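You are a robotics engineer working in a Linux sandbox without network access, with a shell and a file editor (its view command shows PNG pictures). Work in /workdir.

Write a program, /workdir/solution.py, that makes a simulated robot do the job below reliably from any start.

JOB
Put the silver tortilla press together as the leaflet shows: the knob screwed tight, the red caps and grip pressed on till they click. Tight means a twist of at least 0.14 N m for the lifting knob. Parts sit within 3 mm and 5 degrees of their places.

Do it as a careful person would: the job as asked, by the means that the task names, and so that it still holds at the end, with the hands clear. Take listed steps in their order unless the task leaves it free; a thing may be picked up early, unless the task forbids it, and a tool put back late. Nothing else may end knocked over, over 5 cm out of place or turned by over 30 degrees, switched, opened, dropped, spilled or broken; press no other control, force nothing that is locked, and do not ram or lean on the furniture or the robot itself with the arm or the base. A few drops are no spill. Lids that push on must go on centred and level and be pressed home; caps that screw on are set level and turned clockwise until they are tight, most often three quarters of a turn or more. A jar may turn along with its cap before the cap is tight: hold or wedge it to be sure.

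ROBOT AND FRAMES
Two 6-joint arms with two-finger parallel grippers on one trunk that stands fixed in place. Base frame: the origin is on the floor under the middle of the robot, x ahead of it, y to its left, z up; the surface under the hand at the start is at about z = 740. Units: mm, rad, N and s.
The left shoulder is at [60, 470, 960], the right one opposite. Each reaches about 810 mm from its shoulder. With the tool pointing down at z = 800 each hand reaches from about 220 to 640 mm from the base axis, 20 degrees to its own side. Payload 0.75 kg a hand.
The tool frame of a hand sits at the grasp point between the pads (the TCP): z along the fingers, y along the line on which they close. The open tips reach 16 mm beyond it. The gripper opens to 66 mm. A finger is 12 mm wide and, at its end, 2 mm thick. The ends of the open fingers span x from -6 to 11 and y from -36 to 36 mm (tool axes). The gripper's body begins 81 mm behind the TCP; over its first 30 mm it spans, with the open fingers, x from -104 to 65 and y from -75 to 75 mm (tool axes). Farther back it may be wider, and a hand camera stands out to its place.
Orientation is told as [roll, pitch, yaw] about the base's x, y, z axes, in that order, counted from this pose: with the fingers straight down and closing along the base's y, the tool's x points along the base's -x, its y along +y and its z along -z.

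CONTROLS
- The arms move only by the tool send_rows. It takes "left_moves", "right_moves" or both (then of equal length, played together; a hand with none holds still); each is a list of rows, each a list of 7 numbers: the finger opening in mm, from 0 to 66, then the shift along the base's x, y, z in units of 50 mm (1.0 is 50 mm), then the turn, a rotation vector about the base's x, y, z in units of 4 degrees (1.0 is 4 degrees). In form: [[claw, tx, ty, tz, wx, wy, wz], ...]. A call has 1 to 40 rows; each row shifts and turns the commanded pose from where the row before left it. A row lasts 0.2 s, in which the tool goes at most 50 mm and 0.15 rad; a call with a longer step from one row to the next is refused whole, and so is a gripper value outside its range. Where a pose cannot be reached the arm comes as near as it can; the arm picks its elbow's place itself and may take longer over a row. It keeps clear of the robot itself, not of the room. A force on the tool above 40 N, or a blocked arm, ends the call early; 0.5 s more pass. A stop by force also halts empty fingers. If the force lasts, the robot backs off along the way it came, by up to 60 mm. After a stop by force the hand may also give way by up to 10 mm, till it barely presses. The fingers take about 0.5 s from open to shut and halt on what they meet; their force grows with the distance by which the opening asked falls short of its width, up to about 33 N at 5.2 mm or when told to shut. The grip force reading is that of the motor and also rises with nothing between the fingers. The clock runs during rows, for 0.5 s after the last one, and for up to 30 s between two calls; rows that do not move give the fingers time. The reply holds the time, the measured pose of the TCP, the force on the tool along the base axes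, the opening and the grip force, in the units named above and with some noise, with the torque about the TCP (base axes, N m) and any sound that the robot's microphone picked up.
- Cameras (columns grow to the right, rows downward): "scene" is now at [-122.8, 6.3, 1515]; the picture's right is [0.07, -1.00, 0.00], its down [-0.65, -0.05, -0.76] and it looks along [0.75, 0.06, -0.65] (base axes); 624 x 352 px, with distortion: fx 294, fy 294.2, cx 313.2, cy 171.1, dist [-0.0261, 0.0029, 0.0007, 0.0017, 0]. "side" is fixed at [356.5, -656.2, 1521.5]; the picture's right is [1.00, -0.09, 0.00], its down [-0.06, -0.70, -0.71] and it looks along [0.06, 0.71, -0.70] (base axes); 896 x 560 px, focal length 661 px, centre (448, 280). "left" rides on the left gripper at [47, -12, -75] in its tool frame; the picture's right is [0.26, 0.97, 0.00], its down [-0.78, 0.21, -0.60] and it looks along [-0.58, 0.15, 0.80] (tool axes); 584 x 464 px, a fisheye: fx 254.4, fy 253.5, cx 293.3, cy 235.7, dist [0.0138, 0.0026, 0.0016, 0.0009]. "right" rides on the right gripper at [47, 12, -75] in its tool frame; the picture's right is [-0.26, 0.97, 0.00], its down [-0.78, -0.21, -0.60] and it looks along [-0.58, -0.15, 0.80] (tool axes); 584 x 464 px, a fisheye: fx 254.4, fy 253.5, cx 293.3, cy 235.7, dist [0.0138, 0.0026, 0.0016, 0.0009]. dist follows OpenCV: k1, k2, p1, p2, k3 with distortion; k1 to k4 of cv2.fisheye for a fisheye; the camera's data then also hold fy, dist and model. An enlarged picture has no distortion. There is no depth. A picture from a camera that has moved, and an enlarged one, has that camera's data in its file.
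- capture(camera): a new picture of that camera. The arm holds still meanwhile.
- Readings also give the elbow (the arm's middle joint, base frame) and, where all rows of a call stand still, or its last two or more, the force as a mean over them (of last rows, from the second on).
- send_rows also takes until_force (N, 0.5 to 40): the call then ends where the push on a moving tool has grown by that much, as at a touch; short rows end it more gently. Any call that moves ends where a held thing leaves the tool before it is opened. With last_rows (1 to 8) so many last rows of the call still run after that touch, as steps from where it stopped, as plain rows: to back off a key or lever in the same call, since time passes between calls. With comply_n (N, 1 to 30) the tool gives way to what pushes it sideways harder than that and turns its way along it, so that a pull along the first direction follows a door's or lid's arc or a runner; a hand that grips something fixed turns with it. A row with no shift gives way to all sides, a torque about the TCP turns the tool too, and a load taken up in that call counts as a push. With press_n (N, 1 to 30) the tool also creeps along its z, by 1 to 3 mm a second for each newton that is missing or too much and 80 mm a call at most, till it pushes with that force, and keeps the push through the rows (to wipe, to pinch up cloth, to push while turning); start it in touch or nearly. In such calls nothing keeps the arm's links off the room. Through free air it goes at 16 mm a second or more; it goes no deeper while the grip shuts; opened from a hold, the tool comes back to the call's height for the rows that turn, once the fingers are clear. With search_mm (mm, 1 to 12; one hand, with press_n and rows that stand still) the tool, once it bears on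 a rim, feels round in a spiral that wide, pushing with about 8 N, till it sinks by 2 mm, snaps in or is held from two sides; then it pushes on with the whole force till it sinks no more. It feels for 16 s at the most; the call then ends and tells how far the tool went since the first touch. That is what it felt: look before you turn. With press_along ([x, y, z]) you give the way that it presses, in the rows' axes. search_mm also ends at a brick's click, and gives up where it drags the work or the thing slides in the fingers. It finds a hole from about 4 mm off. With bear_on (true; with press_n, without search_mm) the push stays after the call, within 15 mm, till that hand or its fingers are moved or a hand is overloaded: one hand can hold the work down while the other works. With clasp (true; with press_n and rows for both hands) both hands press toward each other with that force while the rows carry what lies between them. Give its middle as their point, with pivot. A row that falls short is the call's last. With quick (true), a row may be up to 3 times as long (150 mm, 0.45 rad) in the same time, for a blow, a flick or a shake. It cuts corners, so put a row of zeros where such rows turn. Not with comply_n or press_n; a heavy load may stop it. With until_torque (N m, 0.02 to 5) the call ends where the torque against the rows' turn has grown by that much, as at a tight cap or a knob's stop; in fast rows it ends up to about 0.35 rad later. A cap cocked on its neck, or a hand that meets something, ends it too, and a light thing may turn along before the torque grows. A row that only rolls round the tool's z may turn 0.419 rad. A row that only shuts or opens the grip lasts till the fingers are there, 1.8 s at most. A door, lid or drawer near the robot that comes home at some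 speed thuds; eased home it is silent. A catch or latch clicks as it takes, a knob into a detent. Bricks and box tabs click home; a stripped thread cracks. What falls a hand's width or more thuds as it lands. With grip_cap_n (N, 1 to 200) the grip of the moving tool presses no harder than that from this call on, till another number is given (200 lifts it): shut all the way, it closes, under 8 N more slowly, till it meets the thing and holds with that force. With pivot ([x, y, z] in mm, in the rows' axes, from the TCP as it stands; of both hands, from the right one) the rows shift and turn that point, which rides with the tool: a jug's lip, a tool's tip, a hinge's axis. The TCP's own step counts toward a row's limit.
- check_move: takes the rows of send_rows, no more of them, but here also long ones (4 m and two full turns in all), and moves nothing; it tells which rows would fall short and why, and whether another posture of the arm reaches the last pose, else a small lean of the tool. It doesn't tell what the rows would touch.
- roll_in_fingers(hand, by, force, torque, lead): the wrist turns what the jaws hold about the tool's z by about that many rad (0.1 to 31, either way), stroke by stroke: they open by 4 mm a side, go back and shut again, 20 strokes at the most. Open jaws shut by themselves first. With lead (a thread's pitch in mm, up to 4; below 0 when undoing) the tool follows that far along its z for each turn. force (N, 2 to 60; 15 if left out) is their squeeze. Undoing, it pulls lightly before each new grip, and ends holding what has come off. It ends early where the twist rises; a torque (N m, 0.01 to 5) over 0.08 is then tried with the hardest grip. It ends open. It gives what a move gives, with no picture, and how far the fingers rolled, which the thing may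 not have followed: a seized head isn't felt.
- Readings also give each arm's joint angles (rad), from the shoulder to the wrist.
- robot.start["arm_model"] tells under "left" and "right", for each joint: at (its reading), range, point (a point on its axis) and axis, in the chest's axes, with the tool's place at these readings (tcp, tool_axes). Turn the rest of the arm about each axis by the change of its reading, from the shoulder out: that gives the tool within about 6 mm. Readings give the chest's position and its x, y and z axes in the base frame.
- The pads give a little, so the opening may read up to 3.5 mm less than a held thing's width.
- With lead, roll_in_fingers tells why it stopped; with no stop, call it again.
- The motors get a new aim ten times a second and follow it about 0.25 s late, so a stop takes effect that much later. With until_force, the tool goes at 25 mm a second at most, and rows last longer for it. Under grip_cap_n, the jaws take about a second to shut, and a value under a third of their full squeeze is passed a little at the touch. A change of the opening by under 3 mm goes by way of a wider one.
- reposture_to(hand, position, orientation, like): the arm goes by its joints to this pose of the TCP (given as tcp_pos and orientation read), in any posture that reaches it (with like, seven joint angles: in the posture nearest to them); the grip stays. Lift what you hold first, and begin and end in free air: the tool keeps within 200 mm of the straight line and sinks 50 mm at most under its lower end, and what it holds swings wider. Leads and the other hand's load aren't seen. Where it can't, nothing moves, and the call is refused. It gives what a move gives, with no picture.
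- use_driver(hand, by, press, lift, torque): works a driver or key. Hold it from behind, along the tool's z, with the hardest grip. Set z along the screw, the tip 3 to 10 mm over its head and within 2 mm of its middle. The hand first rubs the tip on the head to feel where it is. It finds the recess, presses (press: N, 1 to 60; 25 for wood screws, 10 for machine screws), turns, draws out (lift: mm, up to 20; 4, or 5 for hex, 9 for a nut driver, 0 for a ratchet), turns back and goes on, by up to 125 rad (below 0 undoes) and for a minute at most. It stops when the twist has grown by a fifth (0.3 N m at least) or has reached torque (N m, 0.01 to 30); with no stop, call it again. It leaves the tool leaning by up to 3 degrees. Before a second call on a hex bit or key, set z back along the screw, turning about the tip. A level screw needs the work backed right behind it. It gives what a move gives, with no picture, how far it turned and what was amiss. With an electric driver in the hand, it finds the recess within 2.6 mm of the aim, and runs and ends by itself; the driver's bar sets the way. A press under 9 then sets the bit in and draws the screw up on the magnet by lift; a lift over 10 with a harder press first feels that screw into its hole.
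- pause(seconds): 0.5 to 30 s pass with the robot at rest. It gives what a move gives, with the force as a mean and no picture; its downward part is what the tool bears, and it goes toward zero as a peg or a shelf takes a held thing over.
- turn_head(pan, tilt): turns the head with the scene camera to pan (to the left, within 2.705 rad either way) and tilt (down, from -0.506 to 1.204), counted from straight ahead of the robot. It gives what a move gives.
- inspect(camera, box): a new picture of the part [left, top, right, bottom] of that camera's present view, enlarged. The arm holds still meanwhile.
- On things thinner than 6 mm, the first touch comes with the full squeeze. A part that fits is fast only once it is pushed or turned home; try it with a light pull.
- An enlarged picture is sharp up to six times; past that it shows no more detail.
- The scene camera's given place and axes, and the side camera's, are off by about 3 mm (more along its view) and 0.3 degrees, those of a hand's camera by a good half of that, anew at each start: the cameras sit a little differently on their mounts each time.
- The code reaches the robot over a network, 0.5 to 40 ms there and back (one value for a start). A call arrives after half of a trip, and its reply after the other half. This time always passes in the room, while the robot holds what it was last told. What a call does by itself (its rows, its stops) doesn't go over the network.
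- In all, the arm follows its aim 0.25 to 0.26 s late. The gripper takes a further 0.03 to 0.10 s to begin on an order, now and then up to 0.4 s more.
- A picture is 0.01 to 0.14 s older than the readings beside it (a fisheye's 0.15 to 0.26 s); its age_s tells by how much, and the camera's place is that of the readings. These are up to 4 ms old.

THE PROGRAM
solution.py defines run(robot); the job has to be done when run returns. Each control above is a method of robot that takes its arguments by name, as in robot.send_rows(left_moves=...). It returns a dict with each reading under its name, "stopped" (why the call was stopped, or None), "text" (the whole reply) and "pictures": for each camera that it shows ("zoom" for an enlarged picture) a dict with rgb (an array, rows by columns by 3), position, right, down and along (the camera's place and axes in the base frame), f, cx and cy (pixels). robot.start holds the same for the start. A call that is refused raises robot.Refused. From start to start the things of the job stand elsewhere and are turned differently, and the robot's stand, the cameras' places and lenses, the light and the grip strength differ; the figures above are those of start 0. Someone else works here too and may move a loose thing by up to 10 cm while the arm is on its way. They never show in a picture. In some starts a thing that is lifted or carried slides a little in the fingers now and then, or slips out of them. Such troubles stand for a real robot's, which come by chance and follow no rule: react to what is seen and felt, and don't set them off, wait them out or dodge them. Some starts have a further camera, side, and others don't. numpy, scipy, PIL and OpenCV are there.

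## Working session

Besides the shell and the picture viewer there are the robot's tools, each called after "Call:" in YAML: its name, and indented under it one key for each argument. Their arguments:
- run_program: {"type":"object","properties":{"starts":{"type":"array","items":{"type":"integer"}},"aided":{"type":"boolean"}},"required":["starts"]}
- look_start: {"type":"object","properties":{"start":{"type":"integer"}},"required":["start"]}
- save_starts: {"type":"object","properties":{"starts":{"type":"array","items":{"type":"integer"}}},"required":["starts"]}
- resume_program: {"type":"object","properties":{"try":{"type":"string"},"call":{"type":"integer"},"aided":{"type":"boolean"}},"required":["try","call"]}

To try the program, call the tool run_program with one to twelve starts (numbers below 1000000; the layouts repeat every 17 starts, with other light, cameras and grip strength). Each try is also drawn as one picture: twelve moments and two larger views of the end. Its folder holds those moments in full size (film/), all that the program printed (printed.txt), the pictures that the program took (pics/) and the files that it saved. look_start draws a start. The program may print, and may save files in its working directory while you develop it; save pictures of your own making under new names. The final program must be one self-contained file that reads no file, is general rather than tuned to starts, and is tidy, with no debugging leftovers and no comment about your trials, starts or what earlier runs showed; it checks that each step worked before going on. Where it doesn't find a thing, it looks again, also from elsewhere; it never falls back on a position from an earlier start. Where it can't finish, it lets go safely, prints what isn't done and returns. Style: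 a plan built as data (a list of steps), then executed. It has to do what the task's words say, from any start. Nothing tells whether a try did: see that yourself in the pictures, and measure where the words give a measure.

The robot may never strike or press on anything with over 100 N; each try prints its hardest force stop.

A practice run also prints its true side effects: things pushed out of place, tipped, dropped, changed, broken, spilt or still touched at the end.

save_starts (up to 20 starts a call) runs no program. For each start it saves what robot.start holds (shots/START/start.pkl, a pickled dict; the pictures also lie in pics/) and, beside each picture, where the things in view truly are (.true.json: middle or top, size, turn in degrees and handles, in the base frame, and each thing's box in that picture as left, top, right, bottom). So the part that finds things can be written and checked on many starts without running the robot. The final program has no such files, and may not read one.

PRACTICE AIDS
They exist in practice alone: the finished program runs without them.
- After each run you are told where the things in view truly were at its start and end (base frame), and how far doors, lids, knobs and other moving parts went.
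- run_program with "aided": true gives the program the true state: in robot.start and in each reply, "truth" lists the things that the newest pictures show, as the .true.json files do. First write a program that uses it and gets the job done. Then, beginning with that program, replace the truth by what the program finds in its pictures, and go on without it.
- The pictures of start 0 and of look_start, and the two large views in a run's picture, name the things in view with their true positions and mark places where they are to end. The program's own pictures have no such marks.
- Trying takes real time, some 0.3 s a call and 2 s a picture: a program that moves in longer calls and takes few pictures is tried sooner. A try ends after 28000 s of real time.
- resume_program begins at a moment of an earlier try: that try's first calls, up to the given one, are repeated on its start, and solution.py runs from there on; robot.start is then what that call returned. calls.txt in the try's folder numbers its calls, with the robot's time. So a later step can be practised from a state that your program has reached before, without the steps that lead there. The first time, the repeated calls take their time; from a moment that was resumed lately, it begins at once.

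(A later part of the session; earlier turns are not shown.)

```bash
cd /workdir; cat src/k_kinds.py src/k_room.py src/k_hand.py src/k_find.py
```

```text
PINCH = vec(0.7, 0, 11)


class Grasp:
    """The tool's pose on a part, with the pads pinching it at a point where it is so wide."""

    def __init__(self, point, approach, closing, width, slant=0):
        R = tool_frame(approach, closing)
        self.T, self.width, self.slant = pose(R, point - R @ PINCH), width, slant


def lean(degrees, toward):
    return np.sin(np.radians(degrees)) * toward - np.cos(np.radians(degrees)) * Z


def flat_grasps(point, closing, width, slants, roll=0):
    """Pinches of two upright faces, the hand either way round."""
    R = rot(np.cross(Z, closing) * np.radians(roll))
    return [Grasp(point, R @ lean(a, np.cross(Z, closing)), k * R @ closing, width, a) for a in slants for k in (1, -1)]


def round_grasps(height, width, slants):
    """Pinches of a round part; at slant 0 the fingers point along it, to the end that goes on first."""
    return [Grasp(height * Z, lean(a, X), Y, width, a) for a in slants]


class Kind:
    """A sort of part: its shape and weight, the tilts at which it rests, the turns that leave it the same, its grasps."""

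    def __init__(self, name, solid, weight, tilts, turns, grasps, hauls=()):
        self.name, self.solid, self.weight, self.tilts = name, solid, weight, tilts
        self.turns, self.grasps, self.hauls = np.array(turns), grasps, hauls
        self.points = solid.edges[::len(solid.edges) // 90 + 1, :3]
        self.round = len(turns) > 2

    def stands(self, step, tilts=None):
        """Its resting poses about the origin, a step in degrees apart."""
        found = []
        for tilt in self.tilts if tilts is None else tilts:
            for yaw in [0] if self.round and tilt % 180 == 0 else np.arange(0, 360, step):
                R = rot(Z * np.radians(yaw)) @ rot(X * np.radians(tilt))
                x, y, _ = R @ self.solid.centre
                found.append(pose(R, (-x, -y, -(self.solid.edges[:, :3] @ R[2]).min())))
        return found


def both_ways(*angles):
    return [k * a for a in angles for k in ((1, -1) if a else (1,))]


LEANS, SLANTS = both_ways(0, 15, 30, 40, 50, 58), both_ways(0, 20, 40, 48, 60, 75, 90, 115, 135, 150, 180)
SAME, ROUND = [turn(0)], [turn(a) for a in range(0, 360, 15)]
BASE = Kind('base', base_solid(), 16, (0,), SAME, [],
            flat_grasps(vec(0, -FORK, 56), X, 48.4, LEANS) + flat_grasps(vec(0, FORK, 38), X, 48.4, LEANS))
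LOWER = Kind('lower plate', lower_solid(), 1.2, (0,), [turn(0), turn(180)], flat_grasps(vec(97, 0, 15), X, 12.1, LEANS))
UPPER = Kind('upper plate', upper_solid(), 6.4, (0,), SAME, flat_grasps(vec(0, 12, 22), X, 11.6, LEANS),
             [g for roll in (0, 14, -14) for point, width in ((vec(0, 12, 27), 11.6), (vec(0, -45, 27), 11.6), (vec(0, 110, 13), 32))
              for g in flat_grasps(point, X, width, LEANS[3:], roll)])
LEVER = Kind('lever', lever_solid(), 0.9, (-1.4,), [turn(0), pose(rot(Y * np.pi))],
             flat_grasps(vec(0, 35, -1), X, 13.8, LEANS)[1::2])
PIN = Kind('pin', pin_solid(), 0.3, (0, 83.3), ROUND, round_grasps(71, 21.8, SLANTS[:-6]))
CAP = Kind('cap', cap_solid(), 0.1, (0, 90, 180), ROUND, round_grasps(11, 21.8, SLANTS[:-2]) + round_grasps(7, 21.8, [180]))
GRIP = Kind('grip', grip_solid(), 0.3, (0, 90), ROUND, round_grasps(50, 24, SLANTS[:-6]))
KNOB = Kind('knob', knob_solid(), 0.2, (0, 69.5, 180), ROUND, round_grasps(22.5, 29.6, SLANTS[:-6]) + round_grasps(19, 29.6, SLANTS[-6:-2]))
FEET = np.array([(x, y, 0.0) for x in (-56, 56) for y in (-56, 56)])
def balls(xs, ys, zs, r):
    """Spheres (x, y, z, r) that fill a box."""
    def spread(a, b):
        return np.linspace(a + r, b - r, int(np.ceil((b - a - 2 * r) / (1.4 * r) + 0.9))) if b - a > 2 * r else [(a + b) / 2]
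    return [(x, y, z, r) for x in spread(*xs) for y in spread(*ys) for z in spread(*zs)]


def finger_balls():
    found = []
    for z, r in ((15.5, 1.5), (11, 2), (5, 2.7), (-2, 3.6), (-11, 4.8), (-22, 6.2), (-35, 7.8), (-50, 10), (-66, 12)):
        s = min((17 - z) / 67, 1)
        found += balls((-4.5 - 24.5 * s, 6 + 22 * s), (r + 5.7 * s,) * 2, (z, z), r)
    return np.array(found)


FINGER = finger_balls()
PALM = np.array(balls((-24, 34), (-77, 77), (-102, -76), 13) + balls((-110, -65), (-23, 23), (-146, -99), 12)
                + [(0, 0, z, 34) for z in (-130, -165, -200)] + [(-48, 0, -122, 18)])


class Thing(Frame):
    """A part of the job or a piece of the room, at its pose in the room, in a hand or on another part."""

    def __init__(self, name, solid, T=np.eye(4), parent=None):
        super().__init__(T, parent=parent, solid=solid)
        self.name = name

    def attach(self, parent, T=None):
        self.T = T if T is not None else self.world if parent is None else inv(parent.world) @ self.world
        self.parent = parent

    def rides_on(self, frame):
        return self.parent is frame or (isinstance(self.parent, Thing) and self.parent.rides_on(frame))


def gap_to(spheres, obstacles, enough=60.0):
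    """The least distance between the spheres and the (inverse pose, solid) obstacles."""
    gap = enough
    for back, solid in obstacles:
        p = apply(back, spheres[:, :3])
        near = np.maximum(solid.low - p, p - solid.high).max(1) < gap + spheres[:, 3]
        if near.any():
            gap = min(gap, (-solid.depth(p[near]) - spheres[near, 3]).min())
    return gap


def gap_between(a, b):
    return (cdist(a[:, :3], b[:, :3]) - a[:, 3:] - b[:, 3]).min()


class Part(Thing):
    def __init__(self, kind):
        super().__init__(kind.name, kind.solid)
        self.kind, self.found = kind, False

    @property
    def middle(self):
        return apply(self.world, self.solid.centre)

    def points(self, T=None):
        return apply(self.world if T is None else T, self.kind.points)


def shadow(*points):
    """The convex patch of the floor under the points."""
    return cv2.convexHull(np.vstack(points)[:, :2].astype(np.float32))


def apart(zone, points):
    """The least distance of the points from a list of patches; negative within one."""
    return min([-cv2.pointPolygonTest(patch, (float(x), float(y)), True) for patch in zone for x, y, _ in points] + [1e3])


class Room:
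    """Everything that the hands must keep clear of."""

    def __init__(self):
        self.table = Thing('table', block((0, 1200), (-1500, 1500), (600, TABLE)))
        self.fixed = [self.table, Thing('platform', block((-400, 186), (-900, 900), (600, 840)))]
        self.board = Thing('board', Solid(12.0).box((-165, 165), (-390, 390), (TABLE, BOARD_TOP), 1.0).done())
        self.sockets = Thing('sockets', Solid(300.0), parent=self.board)
        for x in (-125, -65):
            self.sockets.solid.rod((x, -350, 0), Z, (BOARD_TOP, 796), 10.5)
        self.sockets.solid.rod((-124, 160, 0), Z, (BOARD_TOP, 772), 6).done()
        self.parts = []

    def lay_out(self, T):
        """T: the middle of the board at floor level, y along its length. The rest of the bench is laid out by it."""
        self.board.T = T
        leaflet = Solid(300.0).prism((-205, 205), [(-180, TABLE), (-375, TABLE), (-375, 1040), (-345, 1040)], T=turn(90))
        self.fixed[2:] = [self.board, self.sockets] + [Thing(name, solid, np.eye(4), self.board) for name, solid in (
            ('rests', block((-90, -60), (205, 320), (TABLE, 762))), ('leaflet', leaflet.done()),
            ('wall', block((-800, 600), (585, 900), (0, 2000))), ('back wall', block((380, 900), (-2000, 900), (0, 2000))),
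            ('jars', block((-165, -55), (-625, -456), (TABLE, 825))), ('boxes', block((-400, 200), (-1200, -615), (TABLE, 900))))]

    def obstacles(self, *without):
        """All but the given things and what rides on them."""
        return [(inv(t.world), t.solid) for t in self.fixed + [p for p in self.parts if p.found]
                if not any(t is w or t.rides_on(w) for w in without)]

    def inward(self, p):
        """How far points lie within the board's edge."""
        return (vec(165, 390) - np.abs(apply(inv(self.board.T), p)[..., :2])).min(-1)

    def on_floor(self, p):
        """The points of the board or the table under the given ones."""
        return p * (1, 1, 0) + np.where(self.inward(p) > 0, BOARD_TOP, TABLE)[..., None] * Z

    def places(self, step):
        """A grid over the part of the bench where things of the job may lie."""
        p = apply(self.board.T, grid(X, Y, 570, step))
        x, y, _ = apply(inv(self.board.T), p).T
        return self.on_floor(p[(p[:, 0] > 190) & (x < 215) & (y < 540)])

    def standing(self, T):
        """The base's pose with its feet down, as seen from above the same."""
        flat = pose(rot(Z * np.arctan2(T[1, 0], T[0, 0])), T[:3, 3] * (1, 1, 0))
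        z = self.on_floor(apply(flat, FEET))[:, 2]
        slope = z @ FEET / (4 * 56 ** 2)
        return shifted(flat @ pose(rot(np.cross(slope, Z))), z.mean() * Z)
class Trouble(Exception):
    """A step did not go as planned."""


class Hand(Arm):
    """An arm in the room: where its fingers truly are, what they hold, and how to move without touching things."""

    def __init__(self, robot, side, reply, room):
        self.wrist = Frame(np.eye(4))
        self.tool = Frame(np.eye(4), parent=self.wrist)
        self.fingers = [Frame(np.eye(4), parent=self.tool, solid=finger_solid(k)) for k in (1, -1)]
        self.palm = Frame(np.eye(4), parent=self.tool, solid=palm_solid())
        self.forearm = Frame(np.eye(4), solid=Solid(50.0).rod((0, 0, 0), Z, (-30, FOREARM + 30), 42).done())
        super().__init__(robot, side, reply)
        self.room, self.other, self.held = room, None, None
        self.doubt = vec(4.0, 0.05)
        self.mount = inv(self.T) @ View(reply['pictures'][side]).T
        self.home = self.posture(pose(rot(Z * 0.9 * self.chain.sign) @ DOWN, (270, -450 * self.chain.sign, 1040)))

    def read(self, reply):
        super().read(reply)
        self.wrist.T = self.T
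        elbow, _, axes, _ = self.chain.links(self.q)
        self.forearm.T = pose(axes, elbow)
        for finger, k in zip(self.fingers, (1, -1)):
            finger.T = pose(None, k * self.width / 2 * Y)

    @property
    def now(self):
        return self.tool.world

    def where(self, q):
        return self.chain.forward(q) @ self.tool.T

    def posture(self, T, margin=0.04):
        """The posture for a true pose of the tool, the wrist well bent; None if there is none."""
        T = T @ inv(self.tool.T)
        if self.chain.stretch(T) < 601:
            return next((q for q in self.chain.solve(T, margin) if q[4] > 0.22), None)

    def spheres(self, q, opening=None, load=None):
        """The arm, the hand and its load (points in the tool's frame) as spheres in the room."""
        elbow, wrist, _, T = self.chain.links(q)
        finger = FINGER + (0, (self.width if opening is None else opening) / 2, 0, 0)
        local = [finger, finger * (1, -1, 1, 1), PALM, [(*self.mount[:3, 3], 15)]]
        local = np.vstack(local + ([] if load is None else [load]))
        local[:, :3] = apply(T @ self.tool.T, local[:, :3])
        return np.vstack([local, np.c_[np.linspace(wrist, elbow, 7), np.full(7, 40)]])

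    def load(self):
        """What is held, as small spheres in the tool's frame."""
        if self.held is not None:
            p = self.held.solid.edges[:, :3]
            p = p[::len(p) // 90 + 1]
            return np.c_[apply(self.held.T, p), np.ones(len(p))]

    def route(self, goal, margin=28.0):
        """Postures by which the arm gets to the goal clear of everything."""
        obstacles, other, load = self.room.obstacles(self.tool, self.other.tool), self.other.body(), self.load()

        def gap(q):
            s = self.spheres(q, max(self.width, self.claw), load)
            return min(gap_to(s, obstacles), gap_between(s, other) - 15)

        def span(a, b):
            return norm((b - a) * (600, 600, 450, 160, 220, 110))

        ends = [(q, min(gap(q), margin) - 4) for q in (self.q, goal)]

        def free(a, b):
            s, whole = 0.0, span(a, b) + 1e-6
            while s < whole:
                q = a + (b - a) * s / whole
                spare = gap(q) - min([margin] + [g + 0.12 * span(q, end) for end, g in ends])
                if spare < 0:
                    return False
                s += max(12.0, spare)
            return True

        lifts = [vec(0, -0.16, 0, 0, 0.16, 0), vec(0, -0.32, 0.05, 0, 0.27, 0), vec(0, -0.55, 0.35, 0, 0.2, 0)]
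        ways = [[]] + [[q + up] for q in (self.q, goal, (self.q + goal) / 2) for up in lifts]
        ways += [[self.q + a, goal + b] for a in lifts for b in lifts]
        ways += [[self.q + a, self.home, goal + a] for a in lifts]
        noise = np.random.default_rng(0).normal(size=(150, 2, 6)) * (0.3, 0.2, 0.3, 0.4, 0.3, 0.5)
        ways = sorted(ways, key=lambda w: sum(map(span, [self.q] + w, w + [goal])))
        ways += [[self.q + lifts[1] + a, goal + lifts[1] + b] for a, b in noise]
        for way in ways:
            way = [np.clip(q, LIMITS[:, 0] + (0.05, 0.05, 0.05, 0.05, 2.1, 0.05), LIMITS[:, 1] - 0.05) for q in way]
            if all(map(free, [self.q] + way, way + [goal])):
                return way + [goal]

    def shapes(self):
        return self.fingers + [self.palm, self.forearm]

    def body(self):
        return self.spheres(self.q, load=self.load())

    def go(self, q, within=4.0):
        """Travels to a posture."""
        way = self.route(q)
        if way is None:
            raise Trouble(f'no free way for the {self.side} hand')
        if not self.follow(self.sweep(way)):
            raise Trouble(f'the {self.side} hand was stopped on its way: {self.reply["stopped"]}')
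        self.settle(q, within)

    def slide(self, T, step=15.0, within=None, point=(0, 0, 0), **options):
        """Moves the tool straight to a true pose; tells whether nothing stopped it."""
        path = self.line(T @ inv(self.tool.T), step, 0.008 * step + 0.02)
        if path is None:
            raise Trouble(f'the {self.side} hand cannot follow a straight way')
        done = self.follow(path, still=1 if within else 0, **options)
        if done and within:
            self.settle(path[-1], within, point)
        return done

    def shot(self, around=None, size=None):
        """A picture of the hand's camera with its frame; enlarged if a point and a size in mm are given."""
        if around is None:
            view = self.view = View(self.robot.capture(camera=self.side)['pictures'][self.side])
        else:
            q = apply(inv(self.now @ self.mount), around)
            half = int(np.clip(0.5 * size * self.view.f[0] / norm(q), 40, 150))
            u, v = np.clip(self.view.pixels(q), half, (self.view.width - half, self.view.height - half)).astype(int)
            box = [int(u - half), int(v - half), int(u + half), int(v + half)]
            view = View(self.robot.inspect(camera=self.side, box=box)['pictures']['zoom'])
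        return view, Frame(inv(self.T) @ view.T, parent=self.tool)
def find_board(view):
    """The pose of the blue board in a picture of the whole bench, or None."""
    c = view.level(0)
    blue = (c[..., 2] - c[..., 0] > 22) & (c[..., 2] > c[..., 1])
    count, labels, stats, _ = cv2.connectedComponentsWithStats(blue.astype(np.uint8))
    if count < 2:
        return None
    uv = np.argwhere(labels == 1 + stats[1:, 4].argmax())[:, ::-1]
    middle, size, angle = cv2.minAreaRect(view.on_level(uv, BOARD_TOP)[:, :2].astype(np.float32))
    if abs(min(size) - 335) < 30 and abs(max(size) - 785) < 40:
        yaw = np.radians(angle + 90 * (size[0] > size[1]))
        return pose(rot(Z * wrap(2 * yaw) / 2), (*middle, 0))


def peaks(view, kind, stands, places, blockers, level, count, spacing):
    """The poses, out of the stands at the places, whose edges fit the picture best."""
    camera = Frame(view.T)
    places = places[view.inside(view.project(places), 3)]
    cells = np.unique((places[:, :2] - places[:, :2].min(0, initial=1e4)) // 260, axis=0, return_inverse=True)[1].ravel()
    scores = np.zeros((len(stands), len(places)))
    for cell in set(cells):
        some = places[cells == cell]
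        middle = some.mean(0)
        for row, T in zip(scores, stands):
            body = Frame(shifted(T, middle), solid=kind.solid)
            row[cells == cell] = sweep_scores(view, camera, body, blockers, some - middle, level, 160 if spacing == 0 else 64)
    found = []
    while len(found) < count and scores.max(initial=0) > 0.03:
        i, j = np.unravel_index(scores.argmax(), scores.shape)
        found.append(shifted(stands[i], places[j]))
        if spacing:
            scores[:, np.linalg.norm(places - places[j], axis=1) < spacing] = 0
        else:
            scores[[k for k, T in enumerate(stands) if norm(T[:3, :3] - stands[i][:3, :3]) < 0.5]] = 0
    return found


def toned(view, camera, body, blockers):
    """The share of a red or dark part that shows its tone in the picture."""
    solid, T = body.solid, body.world
    if solid.tone == 'any':
        return 1.0
    core = solid.centre * Z + (solid.edges[:, :3] - solid.centre * Z) * np.resize((0.3, 0.55, 0.8), len(solid.edges))[:, None]
    p = apply(T, core)
    for other in blockers:
        back = inv(other.world)
        p = p[~other.solid.hides(apply(back, p), apply(back, camera.world[:3, 3]))]
    if len(p) < 10:
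        return 0.0
    image, to_camera = view.level(0, solid.tone), inv(camera.world)
    values = view.sample(image, view.pixels(apply(to_camera, p))[None])
    if solid.tone == 'red':
        return float((values > 40).mean())
    around = view.sample(image, view.pixels(apply(to_camera @ T, 3.2 * core - 2.2 * solid.centre * Z))[None])
    return float((values > np.percentile(around, 25) + 40).mean())


def mouth_up(view, camera, cap):
    """Whether the cap's end that faces the camera is its open one; None if no end shows well."""
    M = inv(camera.world) @ cap.world
    eye = apply(inv(M), np.zeros(3))
    height = 0.0 if eye[2] < 9 else cap.solid.high[2]
    if abs(unit(eye - height * Z)[2]) < 0.33:
        return None
    disc = grid(X, Y, 8, 1.0)
    r = np.linalg.norm(disc, axis=1)
    red = view.sample(view.level(0)[..., 0], view.pixels(apply(M, disc + height * Z))[None])[0]
    return bool(np.percentile(red[r < 5.5], 12) < 0.87 * np.median(red[(r > 6) & (r < 8.5)]))


def turned_over(part):
    """The pose of a round part with its ends swapped."""
    return part.T @ pose(rot(X * np.pi), part.solid.high[2] * Z)


def examine(view, room, kind, guess, blockers):
    """The best resting pose near a guess, as a frame with its score."""
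    camera, middle = Frame(view.T), apply(guess, kind.solid.centre)
    scale = view.f[0] / norm(middle - view.T[:3, 3])
    level = int(np.clip(np.log2(np.clip(kind.solid.radius / 30, 1.1, 2.6) * scale) + 0.5, 0, 2))
    places = room.on_floor(middle + grid(X, Y, 14 + 0.15 * kind.solid.radius, 1.3 * 2 ** level / scale))
    step = np.clip(400 / kind.solid.radius, 4, 20)
    stands = kind.stands(step)
    if kind is LEVER:
        stands += [pose(rot(Z * np.arctan2(T[1, 0], T[0, 0])), T[:3, 3] + 7 * Z) for T in stands]
    best = Frame(guess, solid=kind.solid)
    for T in peaks(view, kind, stands, places, blockers, level, 3, 0):
        T = room.standing(T) if kind is BASE else T
        centre = Frame(pose(None, apply(T, kind.solid.centre)), (5, 5, 0.7, 0.02, 0.02, 0.15))
        body = Frame(inv(centre.T) @ T, parent=centre, solid=kind.solid)
        fit([(view, camera)], [body], blockers, 2 * 2 ** level / scale, 0.5 / scale)
        body.T, body.parent = body.world, None
        body.score *= toned(view, camera, body, blockers) ** 2
        best = max(best, body, key=lambda b: b.score)
    if kind is CAP and mouth_up(view, camera, best) == (apply(inv(best.T), view.T[:3, 3])[2] >= 9):
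        best.T = turned_over(best)
    return best


def candidates(view, room, kind, blockers):
    """Where in a wide picture a part of this kind may be, likeliest first."""
    scale = view.f[0] / max(view.T[2, 3] - TABLE, 100) / 1.25
    level = int(np.clip(np.log2(2.5 * scale) + 0.5, 0, 2))
    stands = kind.stands({LEVER: 6, BASE: 20, UPPER: 20}.get(kind, 30), (0,) if kind in (CAP, KNOB) else None)
    if kind is LEVER:
        stands = [shifted(T, 4 * Z) for T in stands[:len(stands) // 2]]
    places = room.places(1.3 * 2 ** level / scale)
    return peaks(view, kind, stands, places, blockers, level, 6, 24 + 0.3 * kind.solid.radius)
```

```bash
cd /workdir; cat dev/ops.py dev/h.py dev/mk.sh; cat src/k_grasp.py
```

```text
KINDS=make_kinds(); VERB=1
RESTING=(3,3,1,.012,.012,.04); HELD=(2.5,1.5,2.5,.04,.12,.04)
def look(hands,things,reach=8,tag='',zoom=None,still=(),spread={}):
    room=hands[0].room; both=(hands[0],hands[0].other)
    r=hands[0].robot.pause(seconds=0.5); [h.read(r) for h in both]
    shots=[h.shot() for h in hands]
    if zoom is not None: shots+=[h.shot(*zoom) for h in hands]
    for h in both: loosen(h.tool,(h.doubt if reach<=8 else (6,.03)) if h in hands else None)
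    fr=[]
    for t in things:
        holder=next((h for h in both if h.held is t),None)
        if holder: A,s=holder.now@pose(None,PINCH),HELD
        elif t.parent is not None: A,s=t.world,(1,1,1,.01,.01,.01)
        else: A,s=pose(None,apply(t.world,t.solid.centre)),RESTING
        f=Frame(A if t.parent is None else inv(t.parent.world)@A,spread.get(t,s),t.parent); t.attach(f); fr.append(f)
    bodies=list(things)+list(still)
    bl=[t for t in room.parts if t not in bodies]+both[0].shapes()+both[1].shapes()+[t for t in room.fixed if t.name=='sockets']
    pickle.dump((shots,bodies,bl),open(f'look{NPIC[0]}.pkl','wb')) if 0 else 0
    ms=track(shots,bodies,bl,reach,lambda b:[Z*a for a in ((0,-.06,.06) if b.solid.radius>60 else (0,))]) if reach>8 else fit(shots,bodies,bl,reach,0.25 if zoom is None else 0.15)
    tag+=' '+'/'.join(f'{m.hits/(m.count+3)*10:.0f}' for m in ms)
    show(shots,bodies,bl,tag)
    for t,f in zip(things,fr): t.attach(f.parent)
    for h in hands: h.doubt=vec(2.0,0.015)
    if VERB: print(NPIC[0]-1,tag,' | '.join(f'{t.name} {t.score:.2f} {f.moved()[:3].round(1)}{np.degrees(f.moved()[3:]).round(1)}' for t,f in zip(things,fr)))
def best_pick(h,t,G):
    k=KINDS[t.name]; obs=h.room.obstacles(h.tool,h.other.tool); c=[]
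    for S in k.turns:
        T=t.world@S@G; v=stance(h,[T,back(T,50),shifted(T,Z*(70 if t.name=='pin' else 40))],k.width+22,obs)
        if v is not None: c.append((v,S))
    return min(c,key=lambda x:x[0]) if c else None
def best_place(h,t,G,goal,d):
    k=KINDS[t.name]; obs=h.room.obstacles(h.tool,h.other.tool,t); c=[]
    for S in k.turns:
        T=goal@S@G; v=stance(h,[T,shifted(T,d),back(T,45)],k.width+12,obs)
        if v is not None: c.append((v,S))
    return min(c,key=lambda x:x[0]) if c else None
def choose(hands,t,goal,d,only=None):
    c=[]
    for h in hands:
        for i,G in enumerate(KINDS[t.name].grasps):
            if only is not None and i not in only: continue
            a=best_pick(h,t,G); b=a and best_place(h,t,G,goal,d)
            if b: c.append((a[0]+b[0],h,i,a[1]@G,inv(a[1])@b[1]@np.eye(4),b[1]@inv(a[1])))
    c.sort(key=lambda x:x[0]); print(t.name,[(round(float(x[0]),2),x[1].side[0],x[2]) for x in c[:4]])
    return c[0][1],c[0][3],c[0][5]
def pick(h,t,G):
    k=KINDS[t.name]; h.claw=min(66,k.width+26)
    h.go(h.posture(back(t.world@G,50))); look([h],[t],25,'pre',spread={t:(10,10,1,.03,.03,.3)})
    h.slide(back(t.world@G,22),within=1.5); look([h],[t],3,'near')
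    h.slide(t.world@G,10,within=1);
    h.grip(0); t.attach(h.tool,inv(G)); h.held=t
    h.slide(shifted(h.now,Z*(70 if t.name=='pin' else 45)),10,within=3)
    look([h],[t],5,'held')
def aim(h,goal): return goal@inv(h.held.T)
def release(h,parent=None,T=None):
    t=h.held; h.grip(KINDS[t.name].width+14); t.attach(parent,T); h.held=None
    h.slide(back(h.now,45),15)
SEAT={'lower':pose(None,(0,0,26)),'upper':pose(None,(0,-0.4,31.6)),'lever':pose(None,(0,-FORK,PIVOT_Z))}
def lay_on(h,t,base,S,others=()):
    goal=lambda dz: base.world@pose(None,(0,0,dz))@SEAT[t.name]@S
    h.go(h.posture(aim(h,goal(55)))); look([h],[t,base],6,'over',still=others)
    h.slide(aim(h,goal(24 if t.name!='lower' else 12)),10,within=1); look([h],[t,base],2.5,'close',still=others)
    print('err',six(inv(goal(0))@t.world))
    return goal
def save_state(room,L,R):
    idx={id(t):i for i,t in enumerate(room.parts)}
    d=dict(board=room.board.T,parts=[(t.name,t.T,None if t.parent is None else idx.get(id(t.parent),'left' if t.parent is L.tool else 'right')) for t in room.parts],
      hands=[(h.tool.T,h.mount,h.aim,h.heading,h.claw) for h in (L,R)],trim=[(h.trim,h.lead,h.exert) for h in(L,R)])
    n=NCALL[0]; pickle.dump(d,open(f'state{n}.pkl','wb')); print('STATE',n)
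NCALL=[0]
class Counted:
    def __init__(s,r): s.r=r; s.start=r.start; s.Refused=r.Refused
    def __getattr__(s,n):
        f=getattr(s.r,n)
        def g(**k): NCALL[0]+=1; return f(**k)
        return g
def restore(robot,d):
    room=Room(); room.set_board(d['board']); s=dict(robot.start)
    if 'left_tcp_pos' not in s: s=robot.pause(seconds=0.5)
    s['pictures']={k:dict(rgb=np.zeros((2,2,3)),right=X,down=Y,along=Z,position=X,f=1,cx=0,cy=0) for k in('left','right')}
    L,R=Hand(robot,'left',s,room),Hand(robot,'right',s,room); L.other,R.other=R,L
    for h,v in zip((L,R),d['hands']): h.tool.T,h.mount,h.aim,h.heading,h.claw=v; h.aim=h.aim.copy(); h.doubt=vec(2,.015)
    for k,h in enumerate((L,R)):
        if 'trim' in d: h.trim,h.lead,h.exert=d['trim'][k]
        else: q=h.q.copy(); h.resync(); h.rest(); h.aim=q; print('sync',h.q-q)
    room.parts=[Thing(n,KINDS[n].solid,T) for n,T,_ in d['parts']]; P={}
    for t,(n,_,p) in zip(room.parts,d['parts']):
        P.setdefault(n,[]).append(t)
        if p in('left','right'): h=L if p=='left' else R; t.parent=h.tool; h.held=t
        elif p is not None: t.parent=room.parts[p]
    return room,L,R,P
def run(robot):
    try: main(Counted(robot))
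    finally: dump()

def witness(h,point,prefer,poses,opening=66):
    """h goes where it sees the point from about the preferred direction, clear of the other hand at its poses."""
    o=h.other; busy=np.vstack([o.spheres(o.posture(T),load=None) for T in poses]); full=np.vstack([o.spheres(o.posture(T),load=o.load()) for T in poses])
    obs=h.room.obstacles(h.tool,o.tool); c=[]
    for head in np.arange(18)*np.pi/9:
        toward=rot(Z*head)@X
        for tilt in (15,35,55):
            for roll in range(4):
                for dist in (75,120,170):
                    R=tool_frame(lean(tilt,toward),np.cross(Z,toward))@rot(Z*roll*np.pi/2); T=pose(R,point-R@vec(0,0,dist))
                    eye=(T@h.mount)[:3,3]; c.append((3*(1-unit(eye-point)@unit(prefer))+dist/200,T,eye))
    c.sort(key=lambda x:x[0]); best=None
    for v,T,eye in c:
        if best and v>best[0]: break
        q=h.posture(T)
        if q is None: continue
        sight=np.c_[np.linspace(eye,point+25*unit(eye-point),10),np.linspace(0,12,10)]
        if gap_between(sight,busy)<0: continue
        s=h.spheres(q,opening)
        if gap_between(s,full)<35 or gap_to(s,obs)<22: continue
        v+=0.3*stance(h,[T],opening,[])
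        if best is None or v<best[0]: best=v,q,eye
    print('witness',round(best[0],2),unit(best[2]-point),norm(best[2]-point))
    h.claw=opening; h.go(best[1],10)
def drag(h,base,goal):
    room=h.room
    c=[(stance(h,[base.world@G,back(base.world@G,50)],50,[]),stance(h,[goal@G],50,[]),G) for G in KINDS['base'].grasps[:2]]
    G=min([x for x in c if x[0] is not None and x[1] is not None],key=lambda x:x[0]+x[1])[2]
    t=base; h.claw=56
    h.go(h.posture(back(t.world@G,70))); look([h],[t],8,'pre',spread={t:(5,5,1,.03,.03,.04)})
    h.slide(t.world@G,10,within=1); h.grip(0)
    A=base.world; base.attach(h.tool); h.held=base; n=int(norm(goal[:3,3]-A[:3,3])/45)+1
    for k in list(range(1,n+1))+[n]:
        s=k/n; w=rotvec(goal[:3,:3]@A[:3,:3].T); p=A[:3,3]+(goal[:3,3]-A[:3,3])*(s,s**1.6,0)
        T=pose(rot(w*s)@A[:3,:3],p)@G; T[2,3]=room.floor(T[:3,3]+X*55)+63
        h.slide(T,10)
    st(h,'dragged'); h.grip(56); t.attach(None); h.held=None; h.slide(back(h.now,70))
    t.T=pose(goal[:3,:3],(*t.T[:2,3],740))
    look([h],[t],10,'after',spread={t:(6,6,.5,.005,.005,.08)}); print(six(base.world))
def put(h,t,goal,S=np.eye(4)):
    goal=goal@S
    h.go(h.posture(aim(h,shifted(goal,Z*45)))); h.slide(aim(h,shifted(goal,Z*8)),12,within=2)
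    h.slide(aim(h,shifted(goal,Z*-5)),4,touching=True); release(h,None,goal)
    look([h],[t],15,'put',spread={t:(5,5,3,.15,.15,.15)})
def holds(h,t,T,i,ways,opening,obs,loaded):
    """The cheapest turn of grasp i on the part at T: (cost, turn) or None."""
    k=KINDS[t.name]; G=k.grasps[i]; best=None
    load=np.c_[apply(inv(G),k.points),np.zeros(len(k.points))] if loaded else None
    for S in k.turns:
        A=T@S@G
        if A[2,2]>-0.3 or abs(A[2,1])>0.3 or h.chain.stretch(A)>600: continue
        v=stance(h,[A,back(A,45)]+[shifted(A,d) for d in ways],opening,obs)
        if v is not None and loaded and gap_to(h.spheres(h.posture(shifted(A,Z*3)),opening,load),obs)<0: v=None
        if v is not None and (best is None or v<best[0]): best=v,S
    return best
def spots(room,t,reserved=()):
    obs=room.obstacles(t); found=[]
    c=[vec(x,y,0) for x in range(270,680,30) for y in range(-390,480,30)]
    for p in sorted(c,key=lambda p:np.hypot(p[0]-60,abs(p[1])+470)):
        z=room.floor(p); p=p+Z*z
        if any(room.floor(p+d)!=z for d in(X*45,-X*45,Y*45,-Y*45)) or any(norm(p-q)<100 for q in found): continue
        ring=np.array([(*(p+rot(Z*a)@X*r+Z*16),8) for r in(0,25,50) for a in np.arange(10)*np.pi/5])
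        if gap_to(ring,obs)>5: found.append(p)
    return found[:9]
def rests(t,p):
    k=KINDS[t.name]; s=k.solid; out=[]
    if t.name!='pin': out.append(pose(None,p))
    for a in np.arange(12)*np.pi/6:
        R=rot(Z*a)@rot(Y*np.pi/2); out.append(pose(R,p+Z*s.high[0]-R@s.centre))
    return out
def next_hop(hands,t,goal,d):
    """(hand, grasp, None, turn) if the part can go straight to its goal, else (hand, grasp, resting pose)."""
    room=hands[0].room; k=KINDS[t.name]; obs=room.obstacles(hands[0].tool,hands[1].tool,t)
    keys=[(h,i) for h in hands for i in range(len(k.grasps))]
    lift=Z*(60 if t.name=='pin' and t.world[2,2]>.9 else 40)
    picks={x:v for x in keys if (v:=holds(x[0],t,t.world,x[1],[lift],k.width+20,obs,False))}
    value={x:(v[0],None,v[1]) for x in keys if x[1] in getattr(k,'only',range(99)) and (v:=holds(x[0],t,goal,x[1],[d],k.width+10,obs,False))}
    print(t.name,'picks',''.join(h.side[0] for h,i in picks),'goals',' '.join(h.side[0]+str(i) for h,i in value))
    R=[T for p in spots(room,t) for T in rests(t,p)]; cache={}
    def c(j,x):
        if (j,x) not in cache: cache[j,x]=holds(x[0],t,R[j],x[1],[Z*40],k.width+20,obs,True)
        return cache[j,x]
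    for _ in range(3):
        ok=[x for x in picks if x in value]
        if ok:
            x=min(ok,key=lambda x:picks[x][0]+value[x][0]); S=picks[x][1]; _,T,S2=value[x]
            return x[0],S@k.grasps[x[1]],T,S2@inv(S)
        left={j:min(v) for j in range(len(R)) if (v:=[c(j,x)[0]+value[x][0] for x in value if c(j,x)])}
        for group in(picks,keys):
            for x in group:
                v=[(c(j,x)[0]+3+left[j],j) for j in left if x not in value and c(j,x)]
                if v: j=min(v)[1]; value[x]=(min(v)[0],R[j],c(j,x)[1])
            if any(x in value for x in picks): break
def fetch(hands,t,goal,d):
    for _ in range(4):
        h,G,T,S=next_hop(hands,t,goal,d); print(h.side,'rest',None if T is None else six(T))
        if h.other.held is None and norm(h.other.q-h.other.home)>.1: h.other.go(h.other.home,15)
        if h.held is None: h.tool.T=pose(h.tool.T[:3,:3],h.tool.T[:3,3]*0.3)
        pick(h,t,G)
        if T is None: return h,S
        put(h,t,T,S)
def axle(base,low=True): return base.world@pose(rot(Y*-np.pi/2),(0,FORK,HINGE_Z) if low else (0,-FORK,PIVOT_Z))
def said(h): return [x[:260] for x in h.reply['text'].split('\n') if not x.startswith(('left_','right_','chest','head pan','clock')) and 'allow a turn' not in x]
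def both_rows(L,R,dl,dr,n,**o):
    r=L.robot.send_rows(left_moves=[[float(L.claw),*(dl/n/50).tolist(),0,0,0]]*n+[[float(L.claw),0,0,0,0,0,0]],right_moves=[[float(R.claw),*(dr/n/50).tolist(),0,0,0]]*n+[[float(R.claw),0,0,0,0,0,0]],**o)
    L.read(r); R.read(r); return r
def take(h,t,G):
    k=KINDS[t.name]; h.claw=k.width+16
    h.go(h.posture(back(t.world@G,40))); look([h,h.other],[t.parent],15,'pre',still=[t])
    h.slide(back(t.world@G,18),within=1); h.slide(t.world@G,10,within=0.8); h.grip(0)
def squeeze(A,B,a,f):
    """A pushes along -a, B along +a."""
    A.exert,B.exert=-a*f,a*f; rows={h.side+'_moves':h.rows([h.aim]*2) for h in (A,B)}; n=max(map(len,rows.values()))
    rows={k:v+v[-1:]*(n-len(v)) for k,v in rows.items()}
    r=A.robot.send_rows(**rows); A.read(r); B.read(r); return r

def lay_fork(h,t,base,K,seat,steps,s,others):
    def goal(dx,dz,roll): return seat()@pose(rot(Y*np.radians(-roll)),(dx,0,dz))@inv(K)
    return goal
import pickle
LOG=[]
np.set_printoptions(precision=2, suppress=True, linewidth=200)
def log(*a):
    LOG.append(tuple({k:v for k,v in x.items() if k not in('pictures','truth','arm_model')} if isinstance(x,dict) else x for x in a))
def dump(): pickle.dump(LOG,open('log.pkl','wb'))
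def err(T, C):
    return np.r_[T[:3,3]-C[:3,3], np.degrees(rotvec(T[:3,:3]@C[:3,:3].T))]
def six(T): return np.r_[T[:3,3],np.degrees(rotvec(T[:3,:3]))]
def tilted(head,tilt,roll=0): return rot(Z*head)@rot(Y*-tilt)@DOWN@rot(Z*roll)
NPIC=[0]
def show(shots,bodies,blockers=(),tag=''):
    cols=((0,255,255),(0,255,0),(255,0,255),(255,255,0),(0,128,255))
    for v,cam in shots:
        im=v.rgb[:,:,::-1].copy()
        for i,b in enumerate(bodies):
            q=visible_edges(v,cam,b,list(bodies)+list(blockers))[0]
            for u in v.pixels(q): cv2.circle(im,(int(round(u[0]*16)),int(round(u[1]*16))),9,cols[i%len(cols)],-1,cv2.LINE_AA,4)
        cv2.putText(im,f'{NPIC[0]} {tag} '+' '.join(f'{b.score:.2f}' for b in bodies),(4,14),0,0.5,(0,255,255),1)
        cv2.imwrite(f'o{NPIC[0]:03d}.jpg',im); NPIC[0]+=1
def from_truth(room,truth):
    names={'press base':('base',base_solid),'lower press plate':('lower',lower_solid),'upper press plate':('upper',upper_solid),'press lever':('lever',lever_solid),'pivot pin':('pin',pin_solid),'pin cap':('cap',cap_solid),'lever grip':('grip',grip_solid),'lifting knob':('knob',knob_solid)}
    seen=set(); P={}
    for t in truth:
        key=(t['name'],tuple(t['centre']))
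        if key in seen: continue
        seen.add(key)
        if t['name']=='blue parts board': room.set_board(pose(rot(Z*np.radians(t['yaw']+90)),(*t['centre'][:2],0)))
        if t['name'] not in names: continue
        n,f=names[t['name']]; s=f(); R=rot(Z*np.radians(t['yaw']))
        if n=='lever': R=rot(Z*np.radians(t['yaw']))
        if n in('cap','knob') and t.get('tilt',0)>170: R=rot(X*np.pi)
        T=pose(R,vec(*t['centre'])-R@s.centre)
        th=Thing(n,s,T); room.parts.append(th); P.setdefault(n,[]).append(th)
    return P
def loosen(f,spread):
    f.start=f.T.copy(); f.spread=None if spread is None else np.repeat(spread,6//len(spread)).astype(float)
def see(hands,bodies,reach=8,tag='',zoom=None,finest=0.25):
    """bodies: {thing:spread}"""
    shots=[h.shot() for h in hands]
    room=hands[0].room
    for t in room.parts: loosen(t,bodies.get(t))
    for h in (hands[0],hands[0].other): loosen(h.tool,h.doubt if h in hands else None)
    bl=[t for t in room.parts if t not in bodies]+hands[0].fingers+hands[0].other.fingers
    fit(shots,list(bodies),bl,reach,finest)
    if zoom is not None:
        shots+=[h.shot(*zoom) for h in hands]
        for t in bodies: pass
        fit(shots,list(bodies),bl,1.0,0.15)
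    for h in hands: h.doubt=vec(2.0,0.015)
    show(shots,list(bodies),bl,tag)
    print(NPIC[0]-1,tag,' | '.join(f'{t.name} {t.score:.2f} {t.moved()[:3]}{np.degrees(t.moved()[3:])}' for t in bodies if t.spread is not None),'E',*[six(h.tool.T) for h in hands])
    return shots
def setup(robot):
    s=robot.start; room=Room()
    L,R=Hand(robot,'left',s,room),Hand(robot,'right',s,room); L.other,R.other=R,L
    return room,L,R
def st(h,tag=''): print(tag,'pos',h.now[:3,3].round(1),'F',h.force,'w',h.width,h.reply['stopped'] or '', h.reply.get('sound') or '')
#!/bin/bash
cd /workdir && cat src/k_{geom,cam,solid,fit,kin,arm,parts,room,hand,grasp}.py dev/h.py dev/ops.py $1 > solution.py
if [ -n "$2" ]; then python3 -c "
import base64,re,sys
print('import base64\nSTATE=pickle.loads(base64.b64decode(%r))\nNCALL[0]=%s'%(base64.b64encode(open('$2','rb').read()),re.findall(r'(\d+)\.pkl','$2')[0]))" >> solution.py; fi
python3 -m py_compile solution.py
PINCH = vec(0.7, 0, 11)


def grasp(point, approach, closing):
    """The tool's pose on a part, with the pads pinching it at the point."""
    R = tool_frame(approach, closing)
    return pose(R, point - R @ PINCH)


def lean(degrees, toward):
    return np.sin(np.radians(degrees)) * toward - np.cos(np.radians(degrees)) * Z


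def round_grasps(height, angles):
    return [grasp(height * Z, lean(a, X), Y) for a in angles]


class Kind:
    """A sort of part: its shape, the turns that leave it the same, and how it can be held."""

    def __init__(self, solid, width, grasps, axis=Z, folds=1):
        self.solid, self.width, self.grasps = solid, width, grasps
        self.turns = [pose(rot(axis * 2 * np.pi * k / folds)) for k in range(folds)]
        p = solid.edges[:, :3]
        self.points = p[::len(p) // 90 + 1]


def make_kinds():
    leans = [0, 15, -15, 30, -30, 40, -40, 50, -50, 58, -58]
    slants = [0] + [k * a for a in (20, 30, 40, 48, 60, 75, 90, 115, 135, 150) for k in (1, -1)]
    return {
        'base': Kind(base_solid(), 26, [grasp(vec(0, -FORK, 52), lean(a, X), k * Y) for a in leans[:5] for k in (1, -1)]),
        'lower': Kind(lower_solid(), 12.1, [grasp(vec(97, 0, 15), lean(a, Y), k * X) for a in leans[:9] for k in (1, -1)], Z, 2),
        'upper': Kind(upper_solid(), 11.6, [grasp(vec(0, 12, 22), lean(a, Y), k * X) for a in leans for k in (1, -1)]),
        'lever': Kind(lever_solid(), 13.8, [grasp(vec(0, 85, -1), lean(a, Y), k * X) for a in leans for k in (1, -1)], Y, 2),
        'pin': Kind(pin_solid(), 21.8, round_grasps(71, slants), Z, 24),
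        'cap': Kind(cap_solid(), 21.8, round_grasps(11, slants), Z, 24),
        'grip': Kind(grip_solid(), 24, round_grasps(48, slants), Z, 24),
        'knob': Kind(knob_solid(), 29.6, round_grasps(22.5, slants), Z, 24)}


def back(T, distance):
    return shifted(T, -distance * T[:3, 2])


def stance(hand, poses, opening, obstacles, load=None):
    """The cost of passing through the tool poses, or None if one is out of reach or touches something."""
    postures = []
    for T in poses:
        postures.append(hand.posture(T))
        if postures[-1] is None or np.abs(postures[-1] - postures[0]).max() > 1.2:
            return None
    gap = min(gap_to(hand.spheres(q, opening, load), obstacles, 12.0) for q in postures)
    if gap < 0.5:
        return None
    q, stretch = np.array(postures), max(hand.chain.stretch(T) for T in poses)
    return (max(0, stretch - 560) / 30) ** 2 + 6 * max(0, 0.55 - q[:, 4].min()) + 2 / (gap + 1) \
        + 3 * max(0, np.abs(q[:, [3, 5]]).max() - 2.5) + 0.1 * np.abs(q[0, 3]) + 0.03 * np.abs(q[0, 5])
```

```bash
cd /workdir; cat dev/lib.py dev/t4.py dev/mont.py; cat dev/e30.py; ls runs/037_start19 runs/037_start19/pics | head -80
```

```text
import json,glob,pickle,sys,os
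for _f in os.environ.get('MODS','k_geom k_cam k_solid k_fit').split():
    exec(compile(open(f'/workdir/src/{_f}.py').read(),_f,'exec'))
def load(f):
    d=json.load(open(f.replace('.png','.json'))); d['rgb']=cv2.imread(f)[:,:,::-1].copy(); return View(d)
def zooms(run): return sorted(glob.glob(f'/workdir/runs/{run}/pics/*zoom.png'))
def truth(s):
    th={}
    for f in glob.glob(f'/workdir/shots/{s}/pics/*.true.json'):
        for t in json.load(open(f))['things']:
            if 'yaw' in t: th[(t['name'],tuple(t['centre']))]=t
    return [th[k] for k in sorted(th)]
def plane_img(v,T,o,a,b,ra,rb,s=4,grid=10):
    A,B=np.meshgrid(np.arange(ra[0],ra[1],1/s),np.arange(rb[1],rb[0],-1/s))
    P=apply(T,np.array(o)+A[...,None]*a+B[...,None]*b)
    im=v.sample(v.rgb,v.project(P))[:,:,::-1].copy()
    for x in range(int(np.ceil(ra[0]/grid))*grid,int(ra[1]),grid):
        for y in range(int(np.ceil(rb[0]/grid))*grid,int(rb[1]),grid):
            cv2.circle(im,(int((x-ra[0])*s),int((rb[1]-y)*s)),1,(0,255,255),-1)
        if x%(2*grid)==0: cv2.putText(im,str(x),(int((x-ra[0])*s)-8,10),0,0.35,(0,255,255),1)
    for y in range(int(np.ceil(rb[0]/grid))*grid,int(rb[1]),grid):
        if y%(2*grid)==0: cv2.putText(im,str(y),(0,int((rb[1]-y)*s)+3),0,0.35,(0,255,255),1)
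    return im
def save(ims,name='a',axis=0):
    if axis==0:
        W=max(i.shape[1] for i in ims); im=np.vstack([np.pad(i,((0,2),(0,W-i.shape[1]),(0,0))) for i in ims])
    else:
        H=max(i.shape[0] for i in ims); im=np.hstack([np.pad(i,((0,H-i.shape[0]),(0,2),(0,0))) for i in ims])
    cv2.imwrite(f'/workdir/pics/{name}.png',im); return im
def overlay(v,cam,bodies,blockers=(),k=1.0,crop=False,cols=((0,255,255),(0,255,0),(255,0,255),(255,255,0),(0,128,255))):
    im=cv2.resize(v.rgb[:,:,::-1],None,fx=k,fy=k,interpolation=cv2.INTER_CUBIC); al=[]
    for i,b in enumerate(bodies):
        q=visible_edges(v,cam,b,list(bodies)+list(blockers))[0]
        if len(q):
            uv=(v.pixels(q)+0.5)*k-0.5; al.append(uv)
            for u in uv: cv2.circle(im,(int(round(u[0]*16)),int(round(u[1]*16))),14,cols[i%len(cols)],-1,cv2.LINE_AA,4)
    if crop and al:
        uv=np.vstack(al); a=np.maximum(uv.min(0)-25,0).astype(int); b=(uv.max(0)+25).astype(int); im=im[a[1]:b[1],a[0]:b[0]]
    return im
def fitparams(build,P,free,items,reaches=(2,1,0.6,0.4,0.3,0.25,0.25),sig=1.5):
    """items: list of (view,camFrame,bodyFrame[,blockers]); shared shape parameters."""
    P=dict(P); P0=dict(P)
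    for reach in reaches:
        S=build(**P); Ss=[]
        for k in free:
            S2=build(**{**P,k:P[k]+1e-3}); assert S2.every.shape==S.every.shape,k
            S2.edges=S2.every[S.keep]; Ss.append(S2)
        frames=list(dict.fromkeys(f for it in items for x in it[1:3] for f in x.loose()))
        n=6*len(frames); data=[]
        for it in items:
            v,c,b=it[:3]; b.solid=S; bl=list(it[3]) if len(it)>3 else []
            m=Match(v,c,b,[b]+bl,reach)
            if not len(m.local): continue
            eye=apply(inv(b.world),c.world[:3,3]); e=S.outline(eye)
            from scipy.spatial import cKDTree
            idx=cKDTree(e[:,:3]).query(m.local)[1]
            D=np.stack([(S2.outline(eye)[idx,:3]-e[idx,:3])/1e-3 for S2 in Ss],-1); D[np.abs(D)>20]=0
            data.append((m,D))
        for _ in range(5):
            pr=np.concatenate([np.maximum(f.spread,1e-5) for f in frames]+[np.full(len(free),sig)])**-2.
            H=np.diag(pr); g=-pr*np.concatenate([f.moved() for f in frames]+[[P[k]-P0[k] for k in free]])
            for m,D in data:
                gap,trust,slope,sigma,_=m.pull(reach)
                J=np.hstack([m.rows(slope,frames),np.einsum('nc,nck->nk',slope@(inv(m.camera.world)@m.body.world)[:3,:3],D)])
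                w=trust/(2*sigma)**2; H+=(J.T*w)@J; g+=(J.T*w)@gap
            d=np.linalg.solve(H,g)
            for f,x in zip(frames,d[:n].reshape(-1,6)): f.T=f.T@pose(rot(x[3:]),x[:3])
            for k,x in zip(free,d[n:]): P[k]+=x
            for m,D in data: m.local=m.local+D@d[n:]
    sd=np.sqrt(np.diag(np.linalg.inv(H)))[n:]
    print('  '.join(f'{k}={P[k]:.2f}({s:.2f})' for k,s in zip(free,sd)))
    S=build(**P)
    for it in items: it[2].solid=S
    return P
def tpose(t,dz=None):
    return pose(rot(Z*np.radians(t['yaw'])),(t['centre'][0],t['centre'][1],t['foot_top_z'][0]))
import os,time; os.environ['MODS']='k_geom k_cam k_solid k_fit k_parts k_kinds k_room k_find'
exec(open('/workdir/dev/lib.py').read())
np.set_printoptions(precision=0,suppress=True,linewidth=200)
NAMES={'press base':BASE,'lower press plate':LOWER,'upper press plate':UPPER,'press lever':LEVER,'pivot pin':PIN,'lever grip':GRIP,'pin cap':CAP,'lifting knob':KNOB}
for s in map(int,sys.argv[1:]):
    r=f'037_start{s}'; v=load(sorted(glob.glob(f'/workdir/runs/{r}/pics/*scene.png'))[-1]); zs=[load(f) for f in zooms(r)]
    room=Room(); B=find_board(v); room.lay_out(B); print(s,'board',B[:2,3],np.degrees(np.arctan2(B[1,0],B[0,0])).round(1)); TR=truth(s%17); bl=[room.sockets]
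    for n,k in NAMES.items():
        t0=time.time(); c=candidates(v,room,k,[]); t1=time.time(); out=[]; tr=[t for t in TR if t['name']==n]; good=[]
        for T in c[:5]:
            m=apply(T,k.solid.centre); z=min(zs,key=lambda z:np.abs((z.project(m)-(312,176))/(312,176)).max())
            b=examine(z,room,k,T,bl); m=apply(b.T,k.solid.centre); t=min(tr,key=lambda t:norm(m-t['centre'])); ok=norm(m-t['centre'])<25
            out.append(f'{b.score:.2f}'+(f"*{m-t['centre']}y{np.degrees(np.arctan2(b.T[1,0],b.T[0,0])):.0f}/{t['yaw']:.0f} t{np.degrees(np.arccos(np.clip(b.T[2,2],-1,1))):.0f}/{t.get('tilt',0)}" if ok else ''))
            if ok: good.append(b)
        bl+=good[:len(tr)]
        print('  ',k.name[:5],' '.join(out),f'({t1-t0:.0f}+{time.time()-t1:.0f}s)')
import cv2,sys,numpy as np
def mont(files,out,cols=2,w=896,label=True):
    ims=[]
    for f in files:
        i=cv2.imread(f) if isinstance(f,str) else f
        i=cv2.resize(i,(w,int(w*i.shape[0]/i.shape[1])),interpolation=cv2.INTER_AREA if i.shape[1]>w else cv2.INTER_CUBIC)
        if label and isinstance(f,str): cv2.putText(i,'/'.join(f.split('/')[-3:]).replace('pics/',''),(4,14),0,0.45,(0,255,255),1)
        ims.append(i)
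    H=max(i.shape[0] for i in ims)
    ims=[np.pad(i,((0,H-i.shape[0]),(0,0),(0,0))) for i in ims]
    while len(ims)%cols: ims.append(ims[0]*0)
    cv2.imwrite(out,np.vstack([np.hstack(ims[k:k+cols]) for k in range(0,len(ims),cols)]))
if __name__=='__main__':
    mont(sys.argv[3:],'/workdir/pics/a.png',int(sys.argv[1]),int(sys.argv[2]))
def main(robot):
    room,L,R=setup(robot)
    for h in (L,R): h.go(h.home,15)
    r=robot.turn_head(pan=0.15,tilt=0.93)
    r=robot.capture(camera='scene'); v=View(r['pictures']['scene'])
    pickle.dump(r['truth'],open('truth.pkl','wb'))
    for x in (330,630):
        for y in (-270,110,490):
            uv=v.project([(x+a,y+b,z) for a in(-190,190) for b in(-230,230) for z in(740,)])
            box=np.r_[np.maximum(uv.min(0),0),np.minimum(uv.max(0),(v.width,v.height))].astype(int).tolist()
            robot.inspect(camera='scene',box=box)
runs/037_start19:
calls.txt
film
film.png
log.pkl
pics
printed.txt
solution.py
truth.pkl

runs/037_start19/pics:
000_left.json
000_left.png
000_right.json
000_right.png
000_scene.json
000_scene.png
000_side.json
000_side.png
005_scene.json
005_scene.png
006_zoom.json
006_zoom.png
007_zoom.json
007_zoom.png
008_zoom.json
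008_zoom.png
009_zoom.json
009_zoom.png
010_zoom.json
010_zoom.png
011_zoom.json
011_zoom.png
```

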